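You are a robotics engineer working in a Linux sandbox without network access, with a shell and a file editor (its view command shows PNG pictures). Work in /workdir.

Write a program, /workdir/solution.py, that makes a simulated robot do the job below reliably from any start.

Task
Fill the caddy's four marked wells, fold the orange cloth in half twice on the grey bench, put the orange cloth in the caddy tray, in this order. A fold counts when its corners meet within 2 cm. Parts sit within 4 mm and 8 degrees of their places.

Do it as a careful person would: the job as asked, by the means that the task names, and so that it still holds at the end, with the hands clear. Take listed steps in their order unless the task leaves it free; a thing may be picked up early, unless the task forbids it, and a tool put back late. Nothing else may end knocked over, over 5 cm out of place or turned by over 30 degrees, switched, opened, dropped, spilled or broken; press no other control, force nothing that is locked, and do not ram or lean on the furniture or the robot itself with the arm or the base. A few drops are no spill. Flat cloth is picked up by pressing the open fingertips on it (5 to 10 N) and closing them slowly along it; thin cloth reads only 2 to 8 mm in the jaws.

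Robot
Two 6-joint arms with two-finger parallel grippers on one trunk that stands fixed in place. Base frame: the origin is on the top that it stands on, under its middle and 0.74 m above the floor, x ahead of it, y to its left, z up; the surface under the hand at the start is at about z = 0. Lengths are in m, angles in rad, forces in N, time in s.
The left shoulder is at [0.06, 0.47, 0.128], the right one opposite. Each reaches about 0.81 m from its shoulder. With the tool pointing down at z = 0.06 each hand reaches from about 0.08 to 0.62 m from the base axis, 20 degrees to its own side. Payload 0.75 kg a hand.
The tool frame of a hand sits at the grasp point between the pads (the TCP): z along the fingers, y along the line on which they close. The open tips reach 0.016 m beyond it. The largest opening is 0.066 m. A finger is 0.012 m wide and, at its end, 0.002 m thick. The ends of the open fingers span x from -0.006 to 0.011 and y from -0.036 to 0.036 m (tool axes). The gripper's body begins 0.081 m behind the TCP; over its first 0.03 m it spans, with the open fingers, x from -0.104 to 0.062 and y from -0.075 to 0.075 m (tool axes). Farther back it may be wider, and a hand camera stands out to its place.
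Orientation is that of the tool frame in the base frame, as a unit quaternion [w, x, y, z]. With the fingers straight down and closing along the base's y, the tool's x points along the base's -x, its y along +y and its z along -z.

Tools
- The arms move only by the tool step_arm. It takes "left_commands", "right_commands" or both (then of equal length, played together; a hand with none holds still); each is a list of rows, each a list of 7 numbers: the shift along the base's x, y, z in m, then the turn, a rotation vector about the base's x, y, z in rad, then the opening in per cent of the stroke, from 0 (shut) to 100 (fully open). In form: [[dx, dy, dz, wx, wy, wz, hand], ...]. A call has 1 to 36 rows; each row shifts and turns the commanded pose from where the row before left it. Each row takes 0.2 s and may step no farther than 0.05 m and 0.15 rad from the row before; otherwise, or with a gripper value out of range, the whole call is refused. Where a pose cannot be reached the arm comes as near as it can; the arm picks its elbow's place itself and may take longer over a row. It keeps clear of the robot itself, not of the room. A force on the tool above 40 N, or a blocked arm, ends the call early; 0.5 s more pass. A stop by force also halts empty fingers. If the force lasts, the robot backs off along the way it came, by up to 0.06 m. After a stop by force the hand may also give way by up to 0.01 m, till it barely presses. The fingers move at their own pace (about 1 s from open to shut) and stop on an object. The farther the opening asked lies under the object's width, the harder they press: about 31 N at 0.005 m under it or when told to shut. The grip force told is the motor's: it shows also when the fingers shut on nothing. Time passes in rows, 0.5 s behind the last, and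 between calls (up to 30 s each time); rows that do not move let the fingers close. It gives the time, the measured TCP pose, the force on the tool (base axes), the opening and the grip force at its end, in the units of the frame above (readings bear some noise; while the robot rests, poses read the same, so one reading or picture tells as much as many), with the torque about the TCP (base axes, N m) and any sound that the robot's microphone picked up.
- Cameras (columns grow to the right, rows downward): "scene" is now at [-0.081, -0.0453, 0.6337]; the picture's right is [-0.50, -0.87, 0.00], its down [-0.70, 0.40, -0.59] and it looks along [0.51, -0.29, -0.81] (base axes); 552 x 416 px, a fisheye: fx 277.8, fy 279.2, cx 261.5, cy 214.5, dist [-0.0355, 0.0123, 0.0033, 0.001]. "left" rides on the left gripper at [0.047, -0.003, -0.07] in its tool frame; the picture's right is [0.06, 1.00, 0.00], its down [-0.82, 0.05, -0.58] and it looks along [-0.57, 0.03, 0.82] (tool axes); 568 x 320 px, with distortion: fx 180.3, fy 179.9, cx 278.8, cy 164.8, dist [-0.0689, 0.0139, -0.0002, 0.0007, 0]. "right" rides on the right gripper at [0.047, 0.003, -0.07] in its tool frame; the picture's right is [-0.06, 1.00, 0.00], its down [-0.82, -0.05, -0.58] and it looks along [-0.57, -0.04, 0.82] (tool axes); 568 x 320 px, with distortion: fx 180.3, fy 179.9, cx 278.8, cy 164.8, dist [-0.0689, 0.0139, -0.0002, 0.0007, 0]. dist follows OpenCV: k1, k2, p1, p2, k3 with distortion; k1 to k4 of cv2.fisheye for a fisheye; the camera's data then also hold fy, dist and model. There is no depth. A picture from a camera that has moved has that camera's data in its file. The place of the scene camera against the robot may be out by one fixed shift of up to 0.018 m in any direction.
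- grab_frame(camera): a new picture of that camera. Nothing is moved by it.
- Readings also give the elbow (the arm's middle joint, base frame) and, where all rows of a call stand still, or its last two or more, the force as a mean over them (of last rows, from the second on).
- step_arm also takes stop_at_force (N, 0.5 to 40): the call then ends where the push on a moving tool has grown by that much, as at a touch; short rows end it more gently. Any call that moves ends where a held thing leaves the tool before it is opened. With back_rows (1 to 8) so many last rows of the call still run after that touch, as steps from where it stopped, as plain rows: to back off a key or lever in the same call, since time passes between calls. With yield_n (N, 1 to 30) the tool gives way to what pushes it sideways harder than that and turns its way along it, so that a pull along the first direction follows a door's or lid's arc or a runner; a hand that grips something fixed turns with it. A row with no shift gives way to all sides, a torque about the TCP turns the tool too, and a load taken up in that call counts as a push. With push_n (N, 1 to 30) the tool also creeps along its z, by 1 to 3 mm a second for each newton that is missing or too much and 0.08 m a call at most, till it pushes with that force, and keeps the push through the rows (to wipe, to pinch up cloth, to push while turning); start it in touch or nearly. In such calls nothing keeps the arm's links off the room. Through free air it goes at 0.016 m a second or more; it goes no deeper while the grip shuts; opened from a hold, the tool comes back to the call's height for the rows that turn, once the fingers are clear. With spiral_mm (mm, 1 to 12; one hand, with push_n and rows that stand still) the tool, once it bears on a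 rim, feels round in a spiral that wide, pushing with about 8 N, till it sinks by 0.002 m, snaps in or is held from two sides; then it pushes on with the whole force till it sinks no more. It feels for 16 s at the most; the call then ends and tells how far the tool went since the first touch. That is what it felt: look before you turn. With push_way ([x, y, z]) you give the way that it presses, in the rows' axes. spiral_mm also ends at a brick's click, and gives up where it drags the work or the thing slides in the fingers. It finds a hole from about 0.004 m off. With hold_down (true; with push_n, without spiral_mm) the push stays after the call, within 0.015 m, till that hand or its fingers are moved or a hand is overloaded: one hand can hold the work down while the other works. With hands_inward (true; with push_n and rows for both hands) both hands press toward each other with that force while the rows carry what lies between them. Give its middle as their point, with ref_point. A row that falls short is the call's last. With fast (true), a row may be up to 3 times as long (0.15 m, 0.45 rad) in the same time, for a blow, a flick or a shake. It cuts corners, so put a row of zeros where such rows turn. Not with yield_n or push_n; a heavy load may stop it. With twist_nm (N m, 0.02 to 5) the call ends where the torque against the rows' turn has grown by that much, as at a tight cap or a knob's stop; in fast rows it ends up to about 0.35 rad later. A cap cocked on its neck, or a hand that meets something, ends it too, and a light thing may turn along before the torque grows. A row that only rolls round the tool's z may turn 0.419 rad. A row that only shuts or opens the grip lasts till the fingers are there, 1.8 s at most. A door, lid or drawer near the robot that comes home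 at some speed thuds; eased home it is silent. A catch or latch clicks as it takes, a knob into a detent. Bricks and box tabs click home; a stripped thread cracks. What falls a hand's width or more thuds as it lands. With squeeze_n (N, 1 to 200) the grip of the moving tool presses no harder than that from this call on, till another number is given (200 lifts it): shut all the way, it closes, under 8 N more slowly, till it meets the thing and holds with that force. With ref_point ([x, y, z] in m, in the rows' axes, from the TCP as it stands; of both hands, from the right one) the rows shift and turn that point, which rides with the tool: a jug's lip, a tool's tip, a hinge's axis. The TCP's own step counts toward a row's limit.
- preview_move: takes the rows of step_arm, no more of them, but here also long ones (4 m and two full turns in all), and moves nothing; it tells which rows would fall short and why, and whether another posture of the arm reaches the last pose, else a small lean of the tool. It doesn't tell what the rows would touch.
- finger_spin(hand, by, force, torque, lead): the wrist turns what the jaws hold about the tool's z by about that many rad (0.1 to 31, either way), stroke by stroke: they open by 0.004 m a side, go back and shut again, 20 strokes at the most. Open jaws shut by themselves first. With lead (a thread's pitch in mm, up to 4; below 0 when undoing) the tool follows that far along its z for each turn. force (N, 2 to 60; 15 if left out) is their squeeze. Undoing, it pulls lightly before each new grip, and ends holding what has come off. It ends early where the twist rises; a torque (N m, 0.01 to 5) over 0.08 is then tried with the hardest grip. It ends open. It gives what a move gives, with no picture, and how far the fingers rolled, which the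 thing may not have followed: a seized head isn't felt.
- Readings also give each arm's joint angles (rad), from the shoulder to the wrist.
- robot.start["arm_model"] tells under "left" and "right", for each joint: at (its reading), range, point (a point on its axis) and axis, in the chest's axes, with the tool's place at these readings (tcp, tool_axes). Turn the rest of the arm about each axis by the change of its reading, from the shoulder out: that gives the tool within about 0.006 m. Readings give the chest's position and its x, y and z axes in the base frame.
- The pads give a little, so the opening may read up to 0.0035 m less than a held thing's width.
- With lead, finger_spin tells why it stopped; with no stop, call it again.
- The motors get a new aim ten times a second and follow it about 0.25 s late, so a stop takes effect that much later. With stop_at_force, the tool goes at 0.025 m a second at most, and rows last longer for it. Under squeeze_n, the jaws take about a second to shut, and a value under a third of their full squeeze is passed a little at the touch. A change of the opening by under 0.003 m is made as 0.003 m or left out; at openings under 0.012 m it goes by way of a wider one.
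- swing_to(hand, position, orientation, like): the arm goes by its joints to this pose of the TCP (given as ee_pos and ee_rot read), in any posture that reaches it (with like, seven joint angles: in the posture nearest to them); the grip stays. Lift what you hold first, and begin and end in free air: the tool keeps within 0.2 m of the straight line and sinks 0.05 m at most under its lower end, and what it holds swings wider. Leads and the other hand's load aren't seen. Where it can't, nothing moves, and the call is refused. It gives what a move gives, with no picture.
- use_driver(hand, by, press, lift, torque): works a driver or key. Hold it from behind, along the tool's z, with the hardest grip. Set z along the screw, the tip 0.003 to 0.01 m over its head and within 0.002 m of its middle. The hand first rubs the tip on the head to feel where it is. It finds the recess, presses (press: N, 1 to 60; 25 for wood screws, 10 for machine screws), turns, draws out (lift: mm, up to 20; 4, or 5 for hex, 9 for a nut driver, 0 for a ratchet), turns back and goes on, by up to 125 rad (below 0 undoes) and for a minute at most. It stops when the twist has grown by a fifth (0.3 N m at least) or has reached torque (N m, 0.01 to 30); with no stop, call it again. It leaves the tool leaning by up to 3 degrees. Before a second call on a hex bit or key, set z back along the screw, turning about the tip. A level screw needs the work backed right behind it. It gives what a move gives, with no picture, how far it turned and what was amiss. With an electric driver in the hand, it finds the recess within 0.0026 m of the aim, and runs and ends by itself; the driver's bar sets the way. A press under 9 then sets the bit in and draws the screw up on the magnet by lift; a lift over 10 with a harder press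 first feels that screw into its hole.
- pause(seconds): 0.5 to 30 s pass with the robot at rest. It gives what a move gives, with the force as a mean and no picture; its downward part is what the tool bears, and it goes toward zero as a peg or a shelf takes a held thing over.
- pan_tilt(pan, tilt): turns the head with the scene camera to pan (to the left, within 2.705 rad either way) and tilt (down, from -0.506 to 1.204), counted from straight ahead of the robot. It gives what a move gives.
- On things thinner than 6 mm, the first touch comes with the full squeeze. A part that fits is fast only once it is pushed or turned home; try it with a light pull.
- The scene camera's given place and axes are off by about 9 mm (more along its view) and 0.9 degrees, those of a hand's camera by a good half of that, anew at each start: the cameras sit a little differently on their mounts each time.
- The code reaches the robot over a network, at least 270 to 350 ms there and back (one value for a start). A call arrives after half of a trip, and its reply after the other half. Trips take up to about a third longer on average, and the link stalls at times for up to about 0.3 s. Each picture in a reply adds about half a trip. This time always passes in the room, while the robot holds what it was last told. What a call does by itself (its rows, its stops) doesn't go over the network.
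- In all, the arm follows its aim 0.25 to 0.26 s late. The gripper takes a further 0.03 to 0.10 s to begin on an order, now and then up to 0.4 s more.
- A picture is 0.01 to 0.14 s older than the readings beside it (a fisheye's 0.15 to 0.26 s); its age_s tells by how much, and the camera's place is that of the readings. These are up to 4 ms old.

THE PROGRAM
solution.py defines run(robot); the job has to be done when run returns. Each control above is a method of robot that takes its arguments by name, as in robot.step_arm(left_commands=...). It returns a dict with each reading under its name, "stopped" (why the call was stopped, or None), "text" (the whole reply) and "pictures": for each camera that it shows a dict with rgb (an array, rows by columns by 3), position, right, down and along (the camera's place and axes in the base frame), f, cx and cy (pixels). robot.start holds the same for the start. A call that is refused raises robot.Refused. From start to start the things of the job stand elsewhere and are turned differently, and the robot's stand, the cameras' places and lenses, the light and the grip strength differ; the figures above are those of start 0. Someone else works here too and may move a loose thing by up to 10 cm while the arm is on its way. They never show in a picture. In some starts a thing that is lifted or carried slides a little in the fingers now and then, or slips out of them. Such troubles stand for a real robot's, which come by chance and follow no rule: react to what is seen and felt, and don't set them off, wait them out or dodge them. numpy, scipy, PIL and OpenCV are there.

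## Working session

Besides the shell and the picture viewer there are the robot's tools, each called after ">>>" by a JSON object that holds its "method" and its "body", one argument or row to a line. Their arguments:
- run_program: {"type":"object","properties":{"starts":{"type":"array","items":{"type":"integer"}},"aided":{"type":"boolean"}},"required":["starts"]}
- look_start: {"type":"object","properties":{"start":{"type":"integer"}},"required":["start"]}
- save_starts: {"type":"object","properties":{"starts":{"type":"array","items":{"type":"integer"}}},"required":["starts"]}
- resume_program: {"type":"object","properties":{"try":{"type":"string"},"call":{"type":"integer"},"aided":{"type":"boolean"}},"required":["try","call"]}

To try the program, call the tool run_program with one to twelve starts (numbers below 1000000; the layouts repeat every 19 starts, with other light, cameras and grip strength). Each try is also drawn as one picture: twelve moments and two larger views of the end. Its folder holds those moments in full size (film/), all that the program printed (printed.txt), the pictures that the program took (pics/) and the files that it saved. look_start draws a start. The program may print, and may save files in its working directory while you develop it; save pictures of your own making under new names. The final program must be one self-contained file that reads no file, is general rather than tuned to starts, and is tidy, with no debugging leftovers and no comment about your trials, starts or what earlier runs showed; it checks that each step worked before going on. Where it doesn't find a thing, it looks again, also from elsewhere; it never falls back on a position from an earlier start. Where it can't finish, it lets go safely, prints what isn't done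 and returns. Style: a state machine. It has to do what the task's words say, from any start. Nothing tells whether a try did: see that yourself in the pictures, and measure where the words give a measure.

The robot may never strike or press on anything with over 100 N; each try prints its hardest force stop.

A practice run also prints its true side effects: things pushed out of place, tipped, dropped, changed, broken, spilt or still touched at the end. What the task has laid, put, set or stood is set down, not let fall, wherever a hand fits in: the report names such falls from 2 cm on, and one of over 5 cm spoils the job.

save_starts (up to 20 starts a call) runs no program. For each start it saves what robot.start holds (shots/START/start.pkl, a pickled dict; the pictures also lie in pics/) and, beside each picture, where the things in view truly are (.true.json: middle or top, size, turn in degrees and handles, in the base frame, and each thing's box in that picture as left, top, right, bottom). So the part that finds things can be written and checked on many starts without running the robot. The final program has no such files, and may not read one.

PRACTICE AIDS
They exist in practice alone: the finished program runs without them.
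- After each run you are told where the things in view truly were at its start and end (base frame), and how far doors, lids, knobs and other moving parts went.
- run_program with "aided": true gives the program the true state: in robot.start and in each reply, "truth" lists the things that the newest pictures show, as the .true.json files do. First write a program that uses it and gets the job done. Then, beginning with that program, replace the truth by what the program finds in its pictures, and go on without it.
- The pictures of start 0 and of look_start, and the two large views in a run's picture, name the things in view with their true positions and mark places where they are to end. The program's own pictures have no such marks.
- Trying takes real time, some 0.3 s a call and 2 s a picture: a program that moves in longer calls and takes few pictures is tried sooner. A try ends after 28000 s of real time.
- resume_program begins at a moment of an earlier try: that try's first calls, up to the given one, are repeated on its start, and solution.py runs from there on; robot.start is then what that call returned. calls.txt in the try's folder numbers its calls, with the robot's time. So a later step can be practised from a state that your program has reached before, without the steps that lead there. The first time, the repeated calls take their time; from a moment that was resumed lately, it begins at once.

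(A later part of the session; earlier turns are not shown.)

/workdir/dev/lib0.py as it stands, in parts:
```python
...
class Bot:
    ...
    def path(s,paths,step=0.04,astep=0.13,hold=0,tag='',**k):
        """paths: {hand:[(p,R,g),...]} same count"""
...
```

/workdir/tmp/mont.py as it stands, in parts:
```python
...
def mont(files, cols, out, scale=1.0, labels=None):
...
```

```bash
cd /workdir; ls; ls dev tmp runs; cat dev/p1_base.py
```

```text
dev
pics
runs
shots
solution.py
start0
tmp
dev:
e1.py
e2.py
lib0.py
p1_base.py

runs:
002_start1
003_start0
004_start3
005_start3
006_start3
007_start1
007_start15
007_start18
007_start9
008_start20
008_start22
008_start29
008_start30
008_start34

tmp:
a.png
arm.py
b.png
cadcal.py
col.py
last.sh
mont.py
rect.py
v.py
"""Fill the caddy's wells, fold the cloth twice and lay it in the caddy's tray."""
from collections import namedtuple

import cv2
import numpy as np
from scipy.optimize import least_squares
from scipy.spatial.transform import Rotation

# ---------------------------------------------------------------- geometry

UP = np.array([0.0, 0.0, 1.0])
HANDS = ("left", "right")
SHOULDER = {"left": np.array([0.06, 0.47, 0.128]), "right": np.array([0.06, -0.47, 0.128])}
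UPPER_ARM, FOREARM, WRIST_TO_TCP, ELBOW_OFFSET = 0.3059, 0.3, 0.2, 0.1974
STROKE = 0.066
TIP = np.array([0.0025, 0.0, 0.016])        # middle of the fingertips, tool axes


def unit(v):
    return v / (np.linalg.norm(v, axis=-1, keepdims=True) + 1e-12)


def wrap(angle):
    return (angle + np.pi) % (2 * np.pi) - np.pi


def level(v, z=0.0):
    """The same place on the bench, at height z."""
    return np.array([v[0], v[1], z])


def way(angle):
    return np.array([np.cos(angle), np.sin(angle), 0.0])


def bearing(v):
    return np.arctan2(v[1], v[0])


def turn(rotvec):
    return Rotation.from_rotvec(rotvec).as_matrix()


def turn_between(start, end):
    return Rotation.from_matrix(end @ start.T).as_rotvec()


def tool_axes(yaw, lean=0.0, toward=None):
    """Fingers down, the camera facing along yaw, then the fingers leant toward a bearing."""
    toward = yaw if toward is None else toward
    return turn(lean * way(toward - np.pi / 2)) @ turn(yaw * UP) @ np.diag([-1.0, 1.0, -1.0])


def outward(hand, point):
    return bearing(point - SHOULDER[hand])


def reachable(hand, point, axes, span=0.585):
    """Whether the arm holds this pose elbow-up, clear of its joint limits and of a straight wrist."""
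    wrist = point - WRIST_TO_TCP * axes[:, 2] - SHOULDER[hand]
    reach = np.linalg.norm(wrist)
    if not 0.17 < reach < span:
        return False
    slope = np.arctan2(np.hypot(wrist[0], wrist[1]), wrist[2])
    fore = slope + np.arccos((FOREARM ** 2 + reach ** 2 - UPPER_ARM ** 2) / (2 * FOREARM * reach))
    m = (turn(bearing(wrist) * UP) @ turn([0, fore, 0])).T @ axes
    roll, pitch, spin = np.arctan2(m[1, 2], m[0, 2]), np.arccos(m[2, 2]), np.arctan2(m[2, 1], -m[2, 0])
    return abs(bearing(wrist)) < 2.2 and abs(roll) < 1.5 and 0.25 < pitch < 2.1 and abs(spin) < 2.85


# ---------------------------------------------------------------- pictures

# hue range in degrees, least saturation, range of brightness (the bench has 1)
COLOURS = {
    "teal": (178, 201, 0.25, 0.0, 1.2),
    "blue": (203, 222, 0.30, 0.3, 1.6),
    "green": (115, 155, 0.30, 0.25, 1.4),
    "red": (-10, 13, 0.35, 0.3, 1.5),
    "brown": (12, 40, 0.22, 0.15, 0.66),
    "orange": (16, 38, 0.30, 0.15, 2.0),
}


class View:
    """One picture with its camera model; the colours are balanced so that the bench is white."""

    def __init__(self, shot):
        self.origin = np.array(shot["position"], float)
        self.axes = np.array([shot["right"], shot["down"], shot["along"]], float)
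        self.focal = np.array([shot["f"], shot["fy"]])
        self.centre = np.array([shot["cx"], shot["cy"]])
        self.dist = np.array(shot["dist"], float)
        self.fisheye = shot["model"] == "fisheye"
        rgb = np.asarray(shot["rgb"], np.float32)
        self.height, self.width = rgb.shape[:2]
        some = rgb[::3, ::3].reshape(-1, 3)
        top = some.max(1)
        grey = some[(top > 90) & (top < 250) & (some.min(1) > 0.68 * top)]
        self.rgb = rgb / (np.median(grey, 0) if len(grey) > 50 else np.float32(170))
        self.hue, self.sat, self.val = cv2.split(
            cv2.cvtColor(cv2.GaussianBlur(self.rgb, (0, 0), 0.8), cv2.COLOR_RGB2HSV))

    def mask(self, colour):
        if colour == "grey":
            return (self.sat < 0.16) & (self.val > 0.55)
        if colour == "black":
            return (self.sat < 0.25) & (self.val < 0.45)
        low, high, sat, dark, bright = COLOURS[colour]
        return ((self.hue - low) % 360 < high - low) & (self.sat > sat) & (self.val > dark) & (self.val < bright)

    def project(self, points):
        local = (np.asarray(points) - self.origin) @ self.axes.T
        xy = local[..., :2] / np.maximum(local[..., 2:], 1e-3)
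        r2 = (xy ** 2).sum(-1, keepdims=True)
        k = self.dist
        if self.fisheye:
            r = np.sqrt(r2) + 1e-9
            t = np.arctan(r)
            xy = xy * t * np.polyval([*k[::-1], 1.0], t * t) / r
        else:
            r2 = np.minimum(r2, 6.0)
            skew = 2 * xy * (xy @ k[[3, 2]])[..., None] + r2 * k[[3, 2]]
            xy = xy * (1 + r2 * (k[0] + r2 * (k[1] + r2 * k[4]))) + skew
        return xy * self.focal + self.centre

    def rays(self, pixels):
        pixels = np.asarray(pixels, float).reshape(-1, 1, 2)
        matrix = np.diag([*self.focal, 1.0])
        matrix[:2, 2] = self.centre
        undo = cv2.fisheye.undistortPoints if self.fisheye else cv2.undistortPoints
        xy = undo(pixels, matrix, self.dist).reshape(-1, 2)
        return unit(np.c_[xy, np.ones(len(xy))] @ self.axes)

    def on_plane(self, pixels, z=0.0):
        rays = self.rays(pixels)
        return self.origin + rays * ((z - self.origin[2]) / np.minimum(rays[:, 2:], -0.05))

    def inside(self, pixels, margin=2):
        return ((pixels >= margin) & (pixels < np.array([self.width, self.height]) - 1 - margin)).all(-1)

    def sample(self, image, pixels):
        """Values of an image at a two-dimensional array of pixel positions; 0 beyond the picture."""
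        pixels = np.asarray(pixels, np.float32)
        return cv2.remap(image.astype(np.float32), pixels[..., 0], pixels[..., 1], cv2.INTER_LINEAR)

    def holds(self, mask, pixels):
        return self.sample(mask, pixels[None])[0] > 0.5

    def snap(self, signal, pixels, normals, reach):
        """Moves each pixel along its normal to where the signal falls most steeply; also gives that fall."""
        steps = np.arange(-reach - 1.0, reach + 1.25, 0.5)
        along = normals[:, ::-1] * [1, -1]
        lines = pixels[:, None] + steps[:, None] * normals[:, None]
        profile = sum(self.sample(signal, lines + side * along[:, None]) for side in (-1, 0, 1)) / 3
        fall = profile[:, :-3] - profile[:, 3:]
        fall = np.linalg.norm(fall, axis=-1) if fall.ndim == 3 else fall
        middle = steps[:-3] + 0.75
        best = (fall * (1 - 0.4 * (middle / reach) ** 2))[:, 1:-1].argmax(1) + 1
        before, peak, after = (fall[np.arange(len(best)), best + i] for i in (-1, 0, 1))
        shift = np.clip(0.5 * (after - before) / np.maximum(2 * peak - before - after, 1e-6), -1, 1)
        return pixels + (middle[best] + 0.5 * shift)[:, None] * normals, peak

    def normals(self, points, tangents, away):
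        """Picture normals of edges through points, on the side to which away points."""
        pixels = self.project(points)
        normals = unit(self.project(points + 1e-3 * tangents) - pixels)[:, ::-1] * [1, -1]
        side = ((self.project(points + 1e-3 * away) - pixels) * normals).sum(1, keepdims=True)
        return pixels, normals * np.where(side < 0, -1, 1)


class Plan:
    """A square grid over a level plane, onto which pictures are laid out as seen from above."""

    def __init__(self, middle, half, cell, z=0.0):
        self.cell, self.size = cell, 2 * int(half / cell) + 1
        self.corner = np.array(middle[:2]) - cell * (self.size // 2)
        grid = np.stack(np.meshgrid(*[np.arange(self.size)] * 2), -1)
        self.points = np.dstack([self.place(grid), np.full(grid.shape[:2], z)])

    def place(self, cells):
        return self.corner + np.asarray(cells) * self.cell

    def cells(self, points):
        return (np.asarray(points)[..., :2] - self.corner) / self.cell

    def lay(self, view, image):
        return view.sample(image, view.project(self.points))

    def fill(self, polygon):
        image = np.zeros((self.size, self.size), np.uint8)
        return cv2.fillPoly(image, [np.int32(np.round(16 * self.cells(polygon)))], 1, shift=4)


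def hull(points):
    return cv2.convexHull(np.float32(points)[:, :2].copy())[:, 0].astype(float)


def ring(count, start=0.0, end=2 * np.pi):
    angles = start + (np.arange(count) + 0.5) * (end - start) / count
    return np.c_[np.cos(angles), np.sin(angles), np.zeros(count)]
```

```bash
cd /workdir; cat dev/lib0.py; cat dev/e2.py; cat tmp/cadcal.py; cat tmp/mont.py tmp/v.py
```

```text
import numpy as np, time, pickle, cv2
from scipy.spatial.transform import Rotation as Rot
np.set_printoptions(precision=4, suppress=True, linewidth=160)
SH={'left':np.array([0.06,0.47,0.128]),'right':np.array([0.06,-0.47,0.128])}
def q2m(q): return Rot.from_quat([q[1],q[2],q[3],q[0]]).as_matrix()
def rz(a): return Rot.from_rotvec([0,0,a]).as_matrix()
DOWN=np.diag([-1.,1,-1])
def tool(yaw,tilt=0,lean_dir=None):
    """yaw: heading of tool -x; tilt toward lean_dir heading"""
    if lean_dir is None: lean_dir=yaw
    ax=np.array([np.sin(lean_dir),-np.cos(lean_dir),0])
    return Rot.from_rotvec(ax*tilt).as_matrix()@rz(yaw)@DOWN
def heading(h,p): return np.arctan2(p[1]-SH[h][1],p[0]-SH[h][0])
class Bot:
    def __init__(s,robot):
        s.r=robot; s.last=robot.start; s.truth=robot.start.get('truth')
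        s.p={h:np.array(s.last[h+'_ee_pos']) for h in SH}
        s.R={h:q2m(s.last[h+'_ee_rot']) for h in SH}
        s.g={h:(100 if s.last[h+'_finger_gap']>0.03 else 0) for h in SH}
        s.n=0; s.data=[]; s.f=open('log.txt','w')
    def log(s,*a): print(*a,file=s.f,flush=True)
    def save(s): pickle.dump(s.data,open('data.pkl','wb'))
    def pos(s,h): return np.array(s.last[h+'_ee_pos'])
    def rot(s,h): return q2m(s.last[h+'_ee_rot'])
    def T(s,name):
        return next((t for t in s.truth if t['name']==name),None)
    def call(s,name,**k):
        t0=time.time()
        r=getattr(s.r,name)(**k); s.n+=1
        if 'left_ee_pos' in r: s.last=r
        if r.get('truth'): s.truth=r['truth']
        s.dt=time.time()-t0
        s.data.append(dict(name=name,k={a:v for a,v in k.items()},cmd={h:(s.p[h].copy(),s.R[h].copy(),s.g[h]) for h in SH},r={a:v for a,v in r.items() if a!='text'}))
        if 'commanded pose is now' in (r['stopped'] or ''):
            for h in SH:
                if h+'_commands' in k: s.sync(h)
        return r
    def show(s,h,tag=''):
        e=Rot.from_matrix(s.rot(h)@s.R[h].T).as_rotvec()
        s.log(f"#{s.n} t={s.last['t']} rt={s.dt:.1f} {tag} {h} pos{s.pos(h)} err{(s.pos(h)-s.p[h])*1000} rot{np.degrees(e).round(1)} F{s.last[h+'_wrist_force']} gap {s.last[h+'_finger_gap']} {s.last[h+'_finger_force']} stop={s.last['stopped']}")
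    def path(s,paths,step=0.04,astep=0.13,hold=0,tag='',**k):
        """paths: {hand:[(p,R,g),...]} same count"""
        rows={h:[] for h in paths}
        for i in range(len(next(iter(paths.values())))):
            seg={}; n=1
            for h in paths:
                p,R,g=paths[h][i]
                p=s.p[h] if p is None else np.array(p,float); R=s.R[h] if R is None else R; g=s.g[h] if g is None else g
                d=p-s.p[h]; w=Rot.from_matrix(R@s.R[h].T).as_rotvec()
                n=max(n,int(np.ceil(np.linalg.norm(d)/step)),int(np.ceil(np.linalg.norm(w)/astep)))
                seg[h]=(d,w,g); s.p[h]=p; s.R[h]=R; s.g[h]=g
            for h,(d,w,g) in seg.items(): rows[h]+=[[*map(float,d/n),*map(float,w/n),float(g)]]*n
        for h in rows: rows[h]+=[[0,0,0,0,0,0,float(s.g[h])]]*hold
        N=len(next(iter(rows.values())))
        for i in range(0,N,36):
            r=s.call('step_arm',**{h+'_commands':rows[h][i:i+36] for h in rows},**k)
            if r['stopped']: break
        for h in paths: s.show(h,tag)
        return r
    def go(s,h,p=None,R=None,g=None,**k): return s.path({h:[(p,R,g)]},**k)
    def rel(s,h,d,g=None,**k): return s.go(h,s.p[h]+np.array(d),None,g,**k)
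    def sync(s,h): s.p[h]=s.pos(h); s.R[h]=s.rot(h)
    def pic(s,c):
        r=s.call('grab_frame',camera=c); cl=s.T('orange cloth') if s.truth else None
        s.log(f'#{s.n} pic {c} rt={s.dt:.1f}', cl and (cl['own_corners'],cl['lies_open']))
        return r['pictures'][c]
    def ramp(s,h,g1,n,**k):
        rows=[[0,0,0,0,0,0,float(g)] for g in np.linspace(s.g[h],g1,n+1)[1:]]+[[0,0,0,0,0,0,float(g1)]]
        s.g[h]=g1
        r=s.call('step_arm',**{h+'_commands':rows},**k); s.show(h,'ramp'); return r
def rays(cam,px):
    px=np.asarray(px,float).reshape(-1,1,2)
    K=np.array([[cam['f'],0,cam['cx']],[0,cam['fy'],cam['cy']],[0,0,1.]]); D=np.array(cam['dist'],float)
    u=cv2.fisheye.undistortPoints(px,K,D) if cam['model']=='fisheye' else cv2.undistortPoints(px,K,D)
    u=np.c_[u.reshape(-1,2),np.ones(len(px))]
    return u@np.array([cam['right'],cam['down'],cam['along']])
def proj(cam,P):
    P=np.asarray(P,float); c=(P-cam['position'])@np.array([cam['right'],cam['down'],cam['along']]).T
    k=cam['dist']; z=np.maximum(c[...,2],1e-6); x=c[...,0]/z; y=c[...,1]/z; r2=x*x+y*y
    if cam['model']=='fisheye':
        r=np.sqrt(r2)+1e-12; t=np.arctan(r); s=t*(1+k[0]*t**2+k[1]*t**4+k[2]*t**6+k[3]*t**8)/r; x,y=x*s,y*s
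    else:
        s=1+k[0]*r2+k[1]*r2**2+k[4]*r2**3
        x,y=x*s+2*k[2]*x*y+k[3]*(r2+2*x*x),y*s+k[2]*(r2+2*y*y)+2*k[3]*x*y
    return np.stack([cam['f']*x+cam['cx'],cam['fy']*y+cam['cy']],-1)
def plane(cam,px,z=0):
    d=rays(cam,px); o=np.array(cam['position']); return o+d*((z-o[2])/d[:,2])[:,None]
def ik(h,p,R):
    w=np.array(p)-0.2*R[:,2]-SH[h]; hd=np.arctan2(w[1],w[0]); r=np.hypot(w[0],w[1]); d=np.hypot(r,w[2])
    if d>0.6055: return None
    a=np.arctan2(r,w[2]); up=a-np.arccos((0.3059**2+d*d-0.09)/(2*0.3059*d)); fo=a+np.arccos((0.09+d*d-0.3059**2)/(0.6*d))
    F=rz(hd)@Rot.from_rotvec([0,fo,0]).as_matrix(); M=F.T@R
    q5,q6,q7=Rot.from_matrix(M).as_euler('ZYZ')
    return np.array([hd,up-0.1974,fo-up+0.1974,q5,q6,q7,d])
def wrap(a): return (a+np.pi)%(2*np.pi)-np.pi
def pose_at(h,p,yaw,dmax=0.575):
    hd=heading(h,p)
    for t in np.arange(0,1.3,0.05):
        R=tool(yaw,t,hd); q=ik(h,p,R)
        if q is not None and q[6]<dmax: return R
    return R
def pinch(b,h,pt,yaw,g=45,force=7,pics=False):
    R=pose_at(h,[pt[0],pt[1],0.016],yaw)
    tcp=np.array([pt[0],pt[1],0.0])-0.016*R[:,2]-0.0025*R[:,0]
    b.go(h,tcp+[0,0,0.08],R,g)
    b.go(h,tcp+[0,0,0.03]); 
    if pics: b.pic(h)
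    e=tcp-b.pos(h)
    b.rel(h,e+[0,0,-0.001])
    k=dict(push_n=force,push_way=[0,0,-1])
    b.go(h,hold=4,**k)
    if pics: b.pic(h)
    b.ramp(h,0,7,**k)
    b.sync(h); b.p[h][2]-=0.008; b.R[h]=R
    if pics: b.pic(h)
    return b.last[h+'_finger_gap']
def run(robot):
    b=Bot(robot)
    try: main(b)
    finally: b.save()
def main(b):
    b.call('pan_tilt',pan=0.0,tilt=1.0)
    b.path({'left':[([0.22,0.5,0.25],tool(0),None)],'right':[([0.25,-0.45,0.25],tool(0),None)]})
    b.pic('scene')
    T={t['name']:t for t in b.truth}
    c=np.array(T['teal caddy']['centre']); a=np.radians(T['teal caddy']['yaw'])
    ex=np.array([np.cos(a),np.sin(a),0]); ey=np.array([-np.sin(a),np.cos(a),0])
    w=c+0.1*ey; w[2]=0
    h='right'; hd=heading(h,w)
    for dyaw,t,z,off in [(0,0,0.2,0.05),(0,0,0.13,0.04),(0.8,0,0.13,0.04),(-0.8,0,0.13,0.04),(-0.6,0.5,0.12,0.02),(0,0.5,0.12,0.02),(0.6,0.5,0.12,0.02),(0,0.25,0.15,0.04)]:
        y=hd+dyaw; p=w+[off*np.cos(y),off*np.sin(y),z]
        R=tool(y,t); q=ik(h,p,R)
        if q is None or q[6]>0.595: continue
        b.go(h,p,R,hold=1); b.pic(h)
    for name in ['small spray bottle','lens brush','swab tube','air duster can']:
        p=np.array(T[name]['centre']); H=T[name]['size'][2]; p[2]=0
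        hd=heading(h,p); R=tool(hd,0.55); u=np.array([np.cos(hd),np.sin(hd),0])
        if ik(h,p+[0,0,0.15],R) is None: continue
        b.go(h,[*b.p[h][:2],0.19])
        b.go(h,p+[0,0,0.19]-0.03*u,R); b.go(h,p+[0,0,0.15]-0.02*u,R,hold=1); b.pic(h)
        b.go(h,p+[0,0,0.115]-0.02*u,R,hold=1); b.pic(h)
    b.go(h,[*b.p[h][:2],0.2]); b.go(h,[0.25,-0.45,0.25],tool(0))
    h='left'; rng=np.random.default_rng(0)
    for i in range(8):
        p=np.array([rng.uniform(0.15,0.4),rng.uniform(0.1,0.3),rng.uniform(0.15,0.25)])
        b.go(h,p,pose_at(h,p,rng.uniform(-2,0.5)))
        b.rel(h,rng.uniform(-0.01,0.01,3))
    for g in (100,50,0):
        b.go(h,g=g,hold=2); b.pic(h)
import sys,glob,pickle; sys.path.insert(0,'/workdir/tmp'); sys.path.insert(0,'/workdir/dev')
from p1_base import *
from mont import mont
np.set_printoptions(precision=4,suppress=True,linewidth=200)
# model: well x(4), y, r(4), top z fixed, tray wall height, tray halfwidth, tray front y
M0=np.array([-0.0755,-0.0275,0.0185,0.0715,0.0975,0.018,0.0125,0.015,0.020,0.02,0.1,-0.1225,0.0])
def edges(M,eye):
    P=[];T=[];A=[];K=[]
    for i in range(4):
        c=ring(28); P.append([M[i],M[4],0.028]+M[5+i]*c); T.append(np.cross(UP,c)); A.append(-c); K+= [0]*28
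    def side(a,b,n,h,cnt):
        a=np.array(a,float);b=np.array(b,float);n=np.array(n,float)
        z=0 if (eye-level(a))@n>0 else h
        s=np.linspace(0.06,0.94,cnt)[:,None]
        P.append(np.c_[a+(b-a)*s,np.full(cnt,z)]); T.append(np.tile(level(unit(b-a)),(cnt,1))); A.append(np.tile(n,(cnt,1))); K.extend([1 if z else 2]*cnt)
    side([-.1,.1225],[.1,.1225],[0,1,0],0.028,30)
    for s in (-1,1):
        side([s*.1,.068],[s*.1,.1225],[s,0,0],0.028,10)
        side([s*M[10],-.12],[s*M[10],.05],[s,0,0],M[9],14)
    side([-.1,M[11]],[.1,M[11]],[0,-1,0],M[9],14)
    return np.vstack(P),np.vstack(T),np.vstack(A),np.array(K)
def coarse(v,o,yaw):
    plan=Plan(o,0.22,0.002,0.028)
    teal=v.mask('teal'); top=np.percentile(v.val[teal],70)
    obs=plan.lay(v,teal.astype(np.float32)-v.mask('grey')); dark=plan.lay(v,teal&(v.val<0.6*top))
    small=Plan(o,0.18,0.002,0.028); best=(-1e9,)
    for y in yaw+np.radians([-6,-3,0,3,6]):
        R=turn(y*UP); box=np.array([[a*.1,b*.1225,z] for a in(-1,1) for b in(-1,1) for z in(0,0.028)])@R.T+o
        t=small.fill(hull(v.on_plane(v.project(box),0.028) if 0 else v.origin+(box-v.origin)*((0.028-v.origin[2])/(box[:,2:]-v.origin[2])))).astype(np.float32)
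        w=sum(small.fill(([M0[i],M0[4],0]+M0[5+i]*ring(20))@R.T+o) for i in range(4)).astype(np.float32)
        s=cv2.matchTemplate(obs,t,cv2.TM_CCORR)+2*cv2.matchTemplate(dark,w,cv2.TM_CCORR)
        _,m,_,l=cv2.minMaxLoc(s)
        if m>best[0]: best=(m,o+level((np.array(l)-20)*0.002),R)
    return best[1:]
def match(v,o,R,M,reach):
    eye=R.T@(v.origin-o); P,T,A,K=edges(M,eye)
    px,n=v.normals(P@R.T+o,T@R.T,A@R.T)
    teal=v.mask('teal')
    a,fa=v.snap(v.rgb[...,1],px,n,reach); b,fb=v.snap(-v.rgb[...,0],px,n,reach)
    hit=np.where(K[:,None]==0,a,b); f=np.where(K==0,fa,fb)
    ok=v.inside(px,3)&v.holds(teal,hit-2.5*n)&np.where(K==0,(f>0.05)&v.holds(teal,hit+2.5*n),(f>0.1)&v.holds(v.mask('grey'),hit+4*n))&(K<2)
    return ok,hit,n,eye,K
def fit(v,o,R,M,reaches):
    for reach in reaches:
        ok,hit,n,eye,K=match(v,o,R,M,reach); P=edges(M,eye)[0]
        c=P[ok].mean(0)
        def pose(x): R2=turn(x[3:])@R; return o+x[:3]+R@c-R2@c,R2
        def res(x):
            o2,R2=pose(x); return np.r_[((v.project(P[ok]@R2.T+o2)-hit[ok])*n[ok]).sum(1),x[:3]/0.01,x[3:]/0.05]
        s=least_squares(res,np.zeros(6),loss='cauchy',f_scale=max(0.4,reach/5),x_scale=[.01]*3+[.1]*3); o,R=pose(s.x)
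    return o,R,ok,hit,n,eye,s.fun[:-6]
S=[]
for run in sorted(glob.glob('runs/008_*')):
    D=pickle.load(open(run+'/data.pkl','rb'))
    T={t['name']:t for t in D[2]['r']['truth']}
    c=level(T['teal caddy']['centre']); a=np.radians(T['teal caddy']['yaw'])
    for d in [d for d in D if d['name']=='grab_frame'][1:9]:
        v=View(d['r']['pictures']['right'])
        if v.mask('teal').sum()<3000: continue
        o,R=coarse(v,c,a); S.append(dict(v=v,o=o,R=R,c=c,a=a,run=run,tcp=d['cmd']['right']))
M=M0.copy()
for it in range(4):
    for s in S: s['o'],s['R'],s['ok'],s['hit'],s['n'],s['eye'],s['res']=fit(s['v'],s['o'],s['R'],M,(8,4,2) if it<2 else (2,))
    # Schur: linearise
    H=np.zeros((12,12));g=np.zeros(12)
    for s in S:
        def f(x):
            m=M.copy(); m[:12]+=x[6:]; P=edges(m,s['eye'])[0][s['ok']]
            return ((s['v'].project(P@(turn(x[3:6])@s['R']).T+s['o']+x[:3])-s['hit'][s['ok']])*s['n'][s['ok']]).sum(1)
        r=f(np.zeros(18)); J=np.array([(f(e*1e-5)-r)/1e-5 for e in np.eye(18)]).T; w=1/(1+(r/0.5)**2)
        A=J.T@(J*w[:,None])+np.eye(18)*1e-3; bb=J.T@(r*w)
        X=np.linalg.solve(A[:6,:6],A[:6,6:]); H+=A[6:,6:]-A[6:,:6]@X; g+=bb[6:]-X.T@bb[:6]
    M[:12]-=np.linalg.solve(H+np.eye(12)*100,g); print(M*1000,np.median(np.abs(np.concatenate([s['res'] for s in S]))))
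ims=[]
for s in S:
    v=s['v']; Rt=turn(s['a']*UP); E=Rt@s['R'].T   # read->true
    tcp=s['tcp'][0]; e=E@(tcp-s['o'])+s['c']-tcp
    print(s['run'][-2:],s['ok'].sum(),'rot err deg',np.degrees(Rotation.from_matrix(E).as_rotvec()).round(1),'tool',np.degrees(s['tcp'][1].T@Rotation.from_matrix(E).as_rotvec()).round(1),'tcp err',(e*1000).round(1), np.median(abs(s['res'])).round(2))
import sys, cv2, numpy as np
def mont(files, cols, out, scale=1.0, labels=None):
    ims=[cv2.imread(f) if isinstance(f,str) else f for f in files]
    ims=[cv2.resize(i,None,fx=scale,fy=scale,interpolation=cv2.INTER_CUBIC if scale>1 else cv2.INTER_AREA) for i in ims]
    h=max(i.shape[0] for i in ims); w=max(i.shape[1] for i in ims)
    rows=(len(ims)+cols-1)//cols
    M=np.zeros((rows*h,cols*w,3),np.uint8)
    for k,i in enumerate(ims):
        r,c=divmod(k,cols)
        M[r*h:r*h+i.shape[0],c*w:c*w+i.shape[1]]=i
        lab=labels[k] if labels else (files[k].split('/')[-1] if isinstance(files[k],str) else str(k))
        cv2.putText(M,str(lab),(c*w+4,r*h+16),cv2.FONT_HERSHEY_SIMPLEX,0.5,(0,255,255),1)
    cv2.imwrite(out,M)
if __name__=='__main__':
    mont(sys.argv[4:],int(sys.argv[2]),sys.argv[1],float(sys.argv[3]))
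# usage: v.py [run-prefix|last] cols scale [filter substring] [from] [to]
import sys,glob,os
sys.path.insert(0,'/workdir/tmp')
from mont import mont
run=sorted(glob.glob('/workdir/runs/*'))[-1] if sys.argv[1]=='last' else glob.glob('/workdir/runs/'+sys.argv[1]+'*')[0]
flt=sys.argv[4] if len(sys.argv)>4 else ''
a=int(sys.argv[5]) if len(sys.argv)>5 else 1
z=int(sys.argv[6]) if len(sys.argv)>6 else 99999
fs=[f for f in glob.glob(run+'/pics/*.png') if any(x in os.path.basename(f) for x in flt.split(',')) and a<=int(os.path.basename(f).split('_')[0])<=z]
fs.sort(key=lambda f:int(os.path.basename(f).split('_')[0]))
print(run,len(fs))
mont(fs,int(sys.argv[2]),'/workdir/tmp/a.png',float(sys.argv[3]))
```

```bash
cd /workdir; python tmp/v.py 008_start22 4 0.85 right,left,scene; cat shots/3/*scene*.true.json | head -c 3000; ls shots/3 shots/3/*
```

```text
/workdir/runs/008_start22 20
shots/3/start.pkl

shots/3:
pics
start.pkl

shots/3/pics:
000_left.json
000_left.png
000_left.true.json
000_right.json
000_right.png
000_right.true.json
000_scene.json
000_scene.png
000_scene.true.jsoncat: 'shots/3/*scene*.true.json': No such file or directory
```

View /workdir/tmp/a.png

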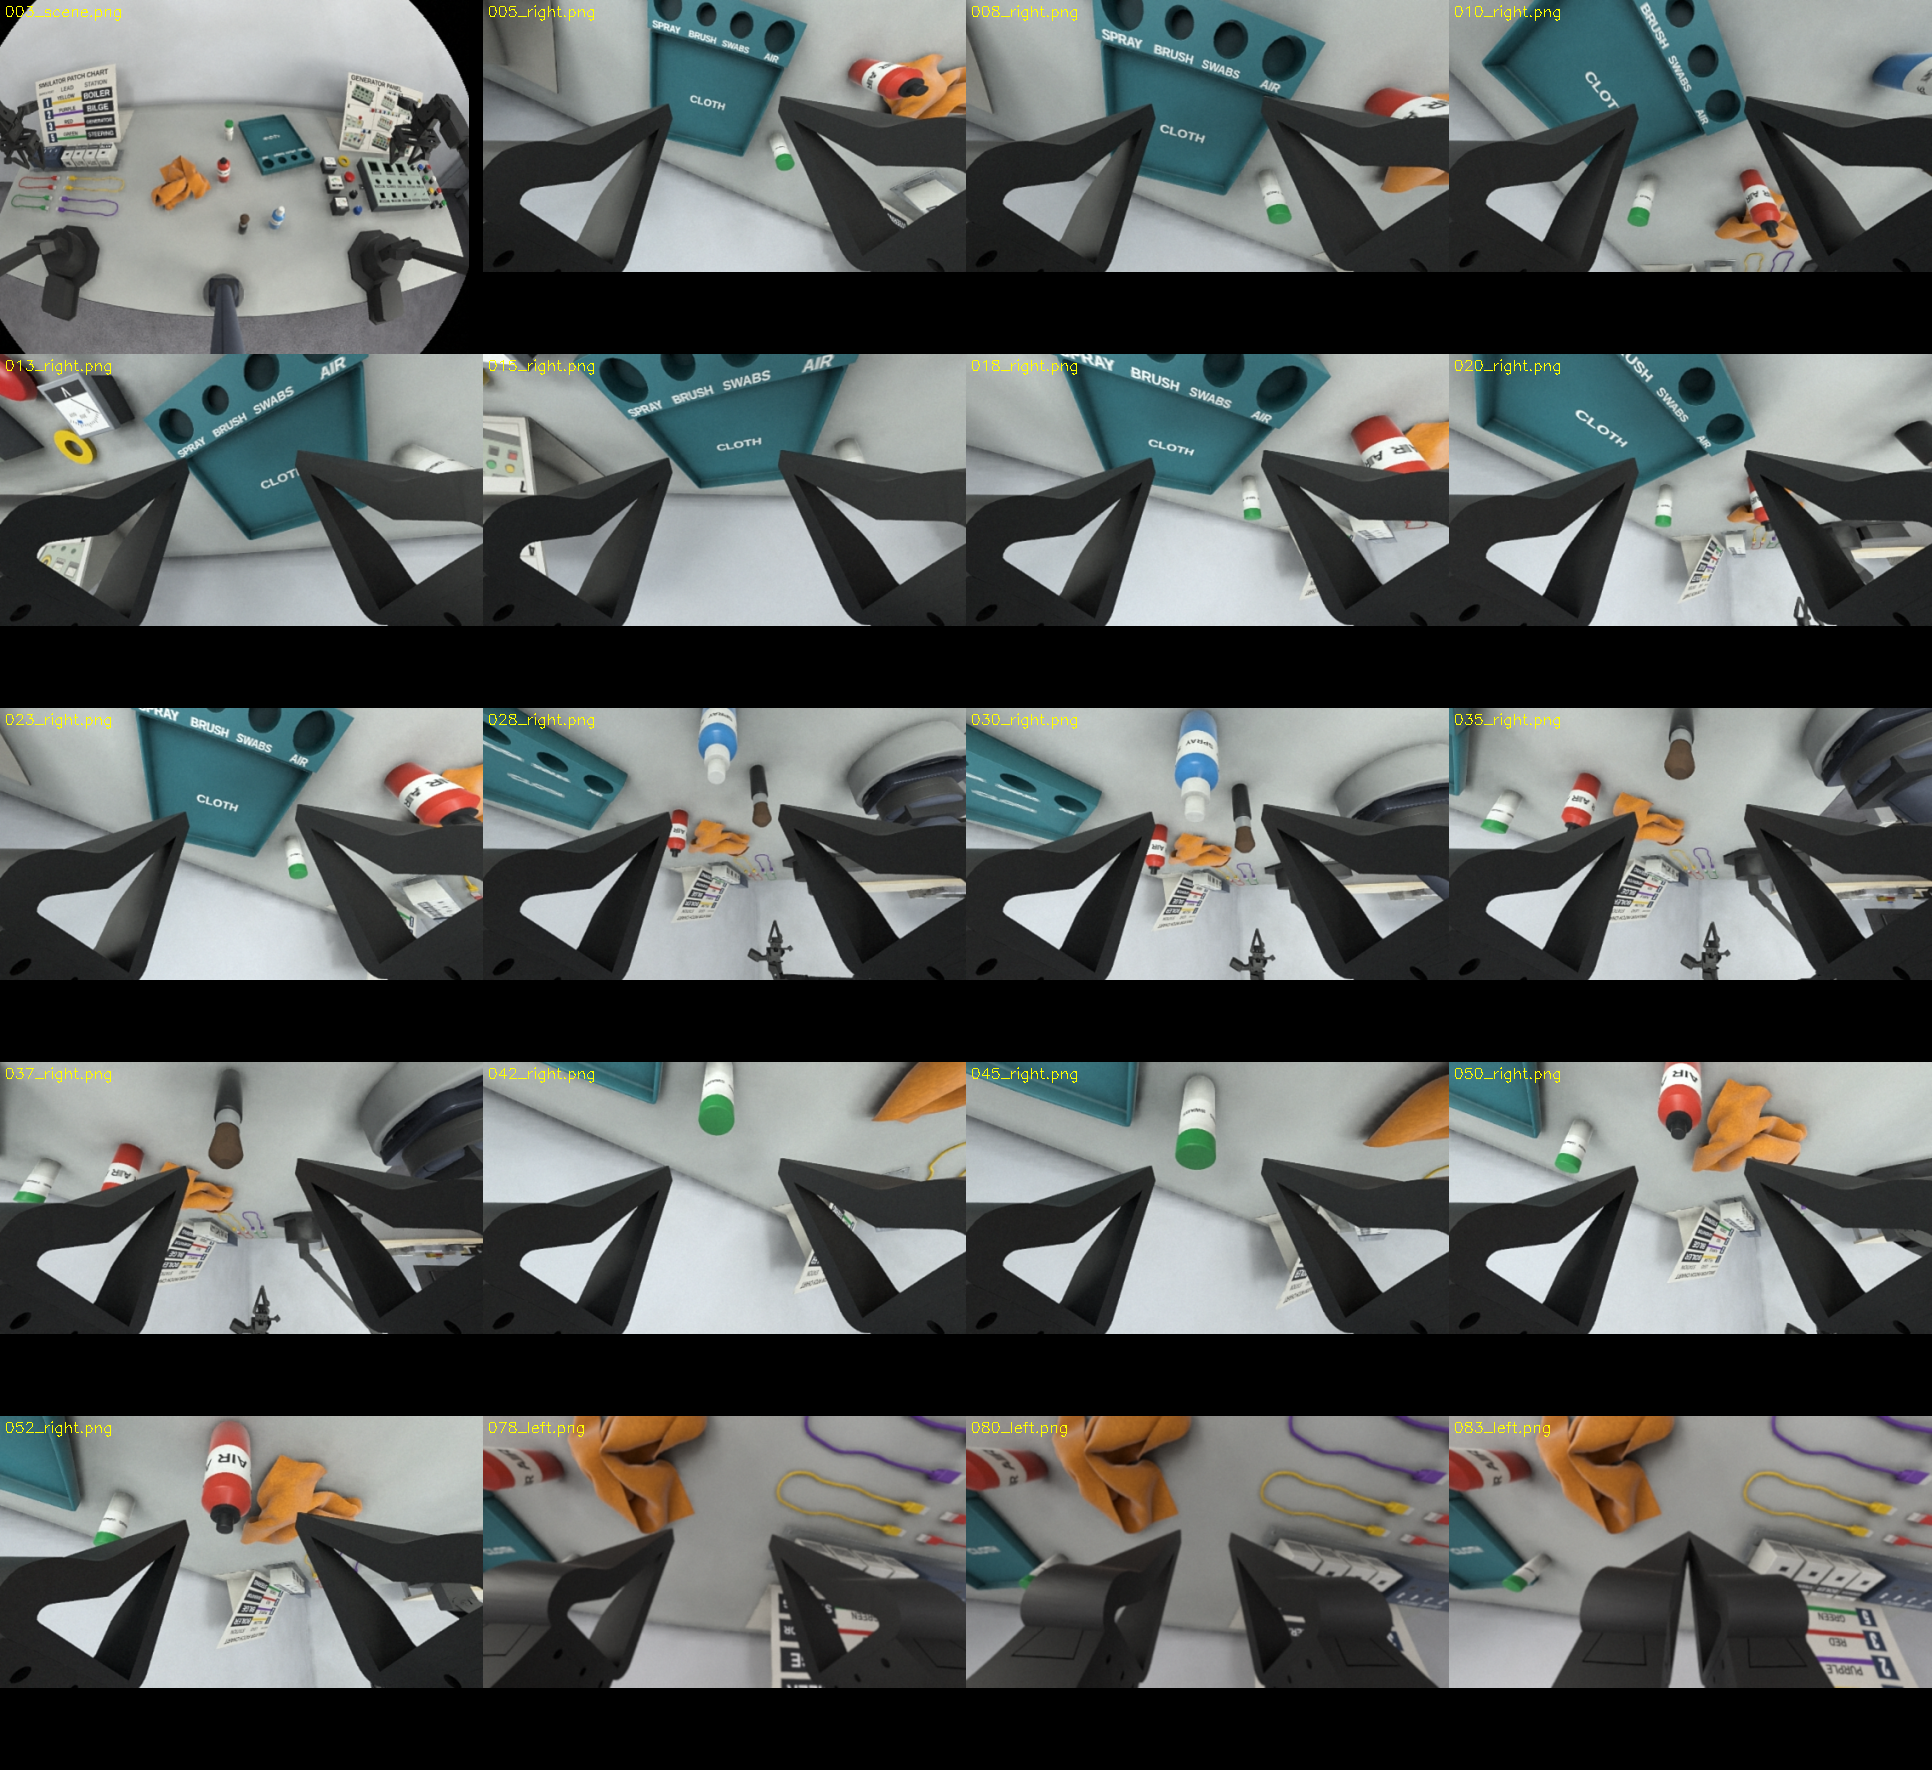

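```bash
cd /workdir; cat shots/3/pics/000_scene.true.json | python -c "
import json,sys
d=json.load(sys.stdin)
for t in (d if isinstance(d,list) else d.get('things',d)): print(t)
"; python - <<'E'
import sys,glob,pickle; sys.path.insert(0,'/workdir/tmp'); sys.path.insert(0,'/workdir/dev')
from p1_base import *
from mont import mont
ims=[]
for run in sorted(glob.glob('runs/008_*'))[:3]:
    D=pickle.load(open(run+'/data.pkl','rb'))
    fr=[d for d in D if d['name']=='grab_frame' and 'right' in d['r']['pictures']][-8:]
    for d in fr[1::2]:
        im=d['r']['pictures']['right']['rgb'][:170,220:350,::-1]
        ims.append(np.ascontiguousarray(im))
mont(ims,4,'tmp/a.png',3.4)
E
```

```text
{'name': 'teal caddy', 'centre': [0.516, -0.179, 0.014], 'size': [0.2, 0.245, 0.028], 'yaw': 108.0, 'tilt': 0, 'foot_top_z': [0.0, 0.028], 'box': [168, 144, 267, 223]}
{'name': 'small spray bottle', 'centre': [0.201, -0.143, 0.05], 'size': [0.034, 0.034, 0.1], 'yaw': -166.0, 'tilt': 0, 'foot_top_z': [0.0, 0.1], 'box': [240, 248, 255, 276]}
{'name': 'lens brush', 'centre': [0.18, -0.049, 0.048], 'size': [0.025, 0.025, 0.095], 'yaw': 2.0, 'tilt': 0, 'foot_top_z': [0.0, 0.095], 'box': [205, 273, 222, 297]}
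{'name': 'swab tube', 'centre': [0.533, -0.012, 0.04], 'size': [0.03, 0.03, 0.08], 'yaw': 11.0, 'tilt': 0, 'foot_top_z': [0.0, 0.08], 'box': [153, 174, 169, 199]}
{'name': 'air duster can', 'centre': [0.358, 0.005, 0.05], 'size': [0.037, 0.037, 0.1], 'yaw': -92.0, 'tilt': 0, 'foot_top_z': [0.0, 0.1], 'box': [159, 220, 181, 249]}
{'name': 'orange cloth', 'centre': [0.323, 0.14, 0.02], 'corners': [[0.241, 0.173, 0.001], [0.321, 0.043, 0.001], [0.432, 0.154, 0.018], [0.392, 0.219, 0.001]], 'top_z': 0.057, 'own_corners': [[0.249, 0.206, 0.016], [0.293, 0.138, 0.003], [0.28, 0.088, 0.001], [0.392, 0.219, 0.001]], 'lies_open': 0.27, 'box': [100, 234, 168, 309]}
{'name': 'grey bench', 'top': [0.341, -0.025, 0.0], 'size': [1.91, 0.78], 'yaw': -90.0}
{'name': 'caddy tray', 'top': [0.542, -0.171, 0.004], 'size': [0.19, 0.18], 'yaw': 108.0}
{'name': 'grey panel meter', 'centre': [0.406, -0.36, 0.021], 'size': [0.048, 0.048, 0.041], 'yaw': -90.0, 'tilt': 0, 'foot_top_z': [0.0, 0.041], 'box': [275, 170, 297, 193]}
{'name': 'white panel meter', 'centre': [0.326, -0.36, 0.021], 'size': [0.048, 0.048, 0.041], 'yaw': -90.0, 'tilt': 0, 'foot_top_z': [0.0, 0.041], 'box': [288, 187, 311, 212]}
{'name': 'black panel meter', 'centre': [0.246, -0.36, 0.021], 'size': [0.048, 0.048, 0.041], 'yaw': -90.0, 'tilt': 0, 'foot_top_z': [0.0, 0.041], 'box': [302, 207, 328, 233]}
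{'name': 'red mushroom head', 'centre': [0.364, -0.438, 0.013], 'size': [0.04, 0.04, 0.026], 'yaw': -90.0, 'tilt': 0, 'foot_top_z': [0.0, 0.026], 'box': [307, 178, 321, 190]}
{'name': 'black pointer knob', 'centre': [0.298, -0.438, 0.01], 'size': [0.03, 0.03, 0.019], 'yaw': -90.0, 'tilt': 0, 'foot_top_z': [0.0, 0.019], 'box': [320, 195, 330, 207]}
{'name': 'yellow stop collar', 'centre': [0.441, -0.443, 0.005], 'size': [0.048, 0.048, 0.009], 'yaw': -90.0, 'tilt': 0, 'foot_top_z': [0.0, 0.009], 'box': [294, 163, 310, 176]}
{'name': 'blue pointer knob', 'centre': [0.237, -0.438, 0.01], 'size': [0.03, 0.03, 0.019], 'yaw': -90.0, 'tilt': 0, 'foot_top_z': [0.0, 0.019], 'box': [332, 209, 343, 221]}
{'name': 'yellow patch lead', 'centre': [0.325, 0.434, 0.003], 'corners': [[0.305, 0.543, 0.007], [0.309, 0.342, 0.002], [0.339, 0.34, 0.002], [0.347, 0.543, 0.007]], 'top_z': 0.007, 'box': [17, 277, 81, 335]}
```

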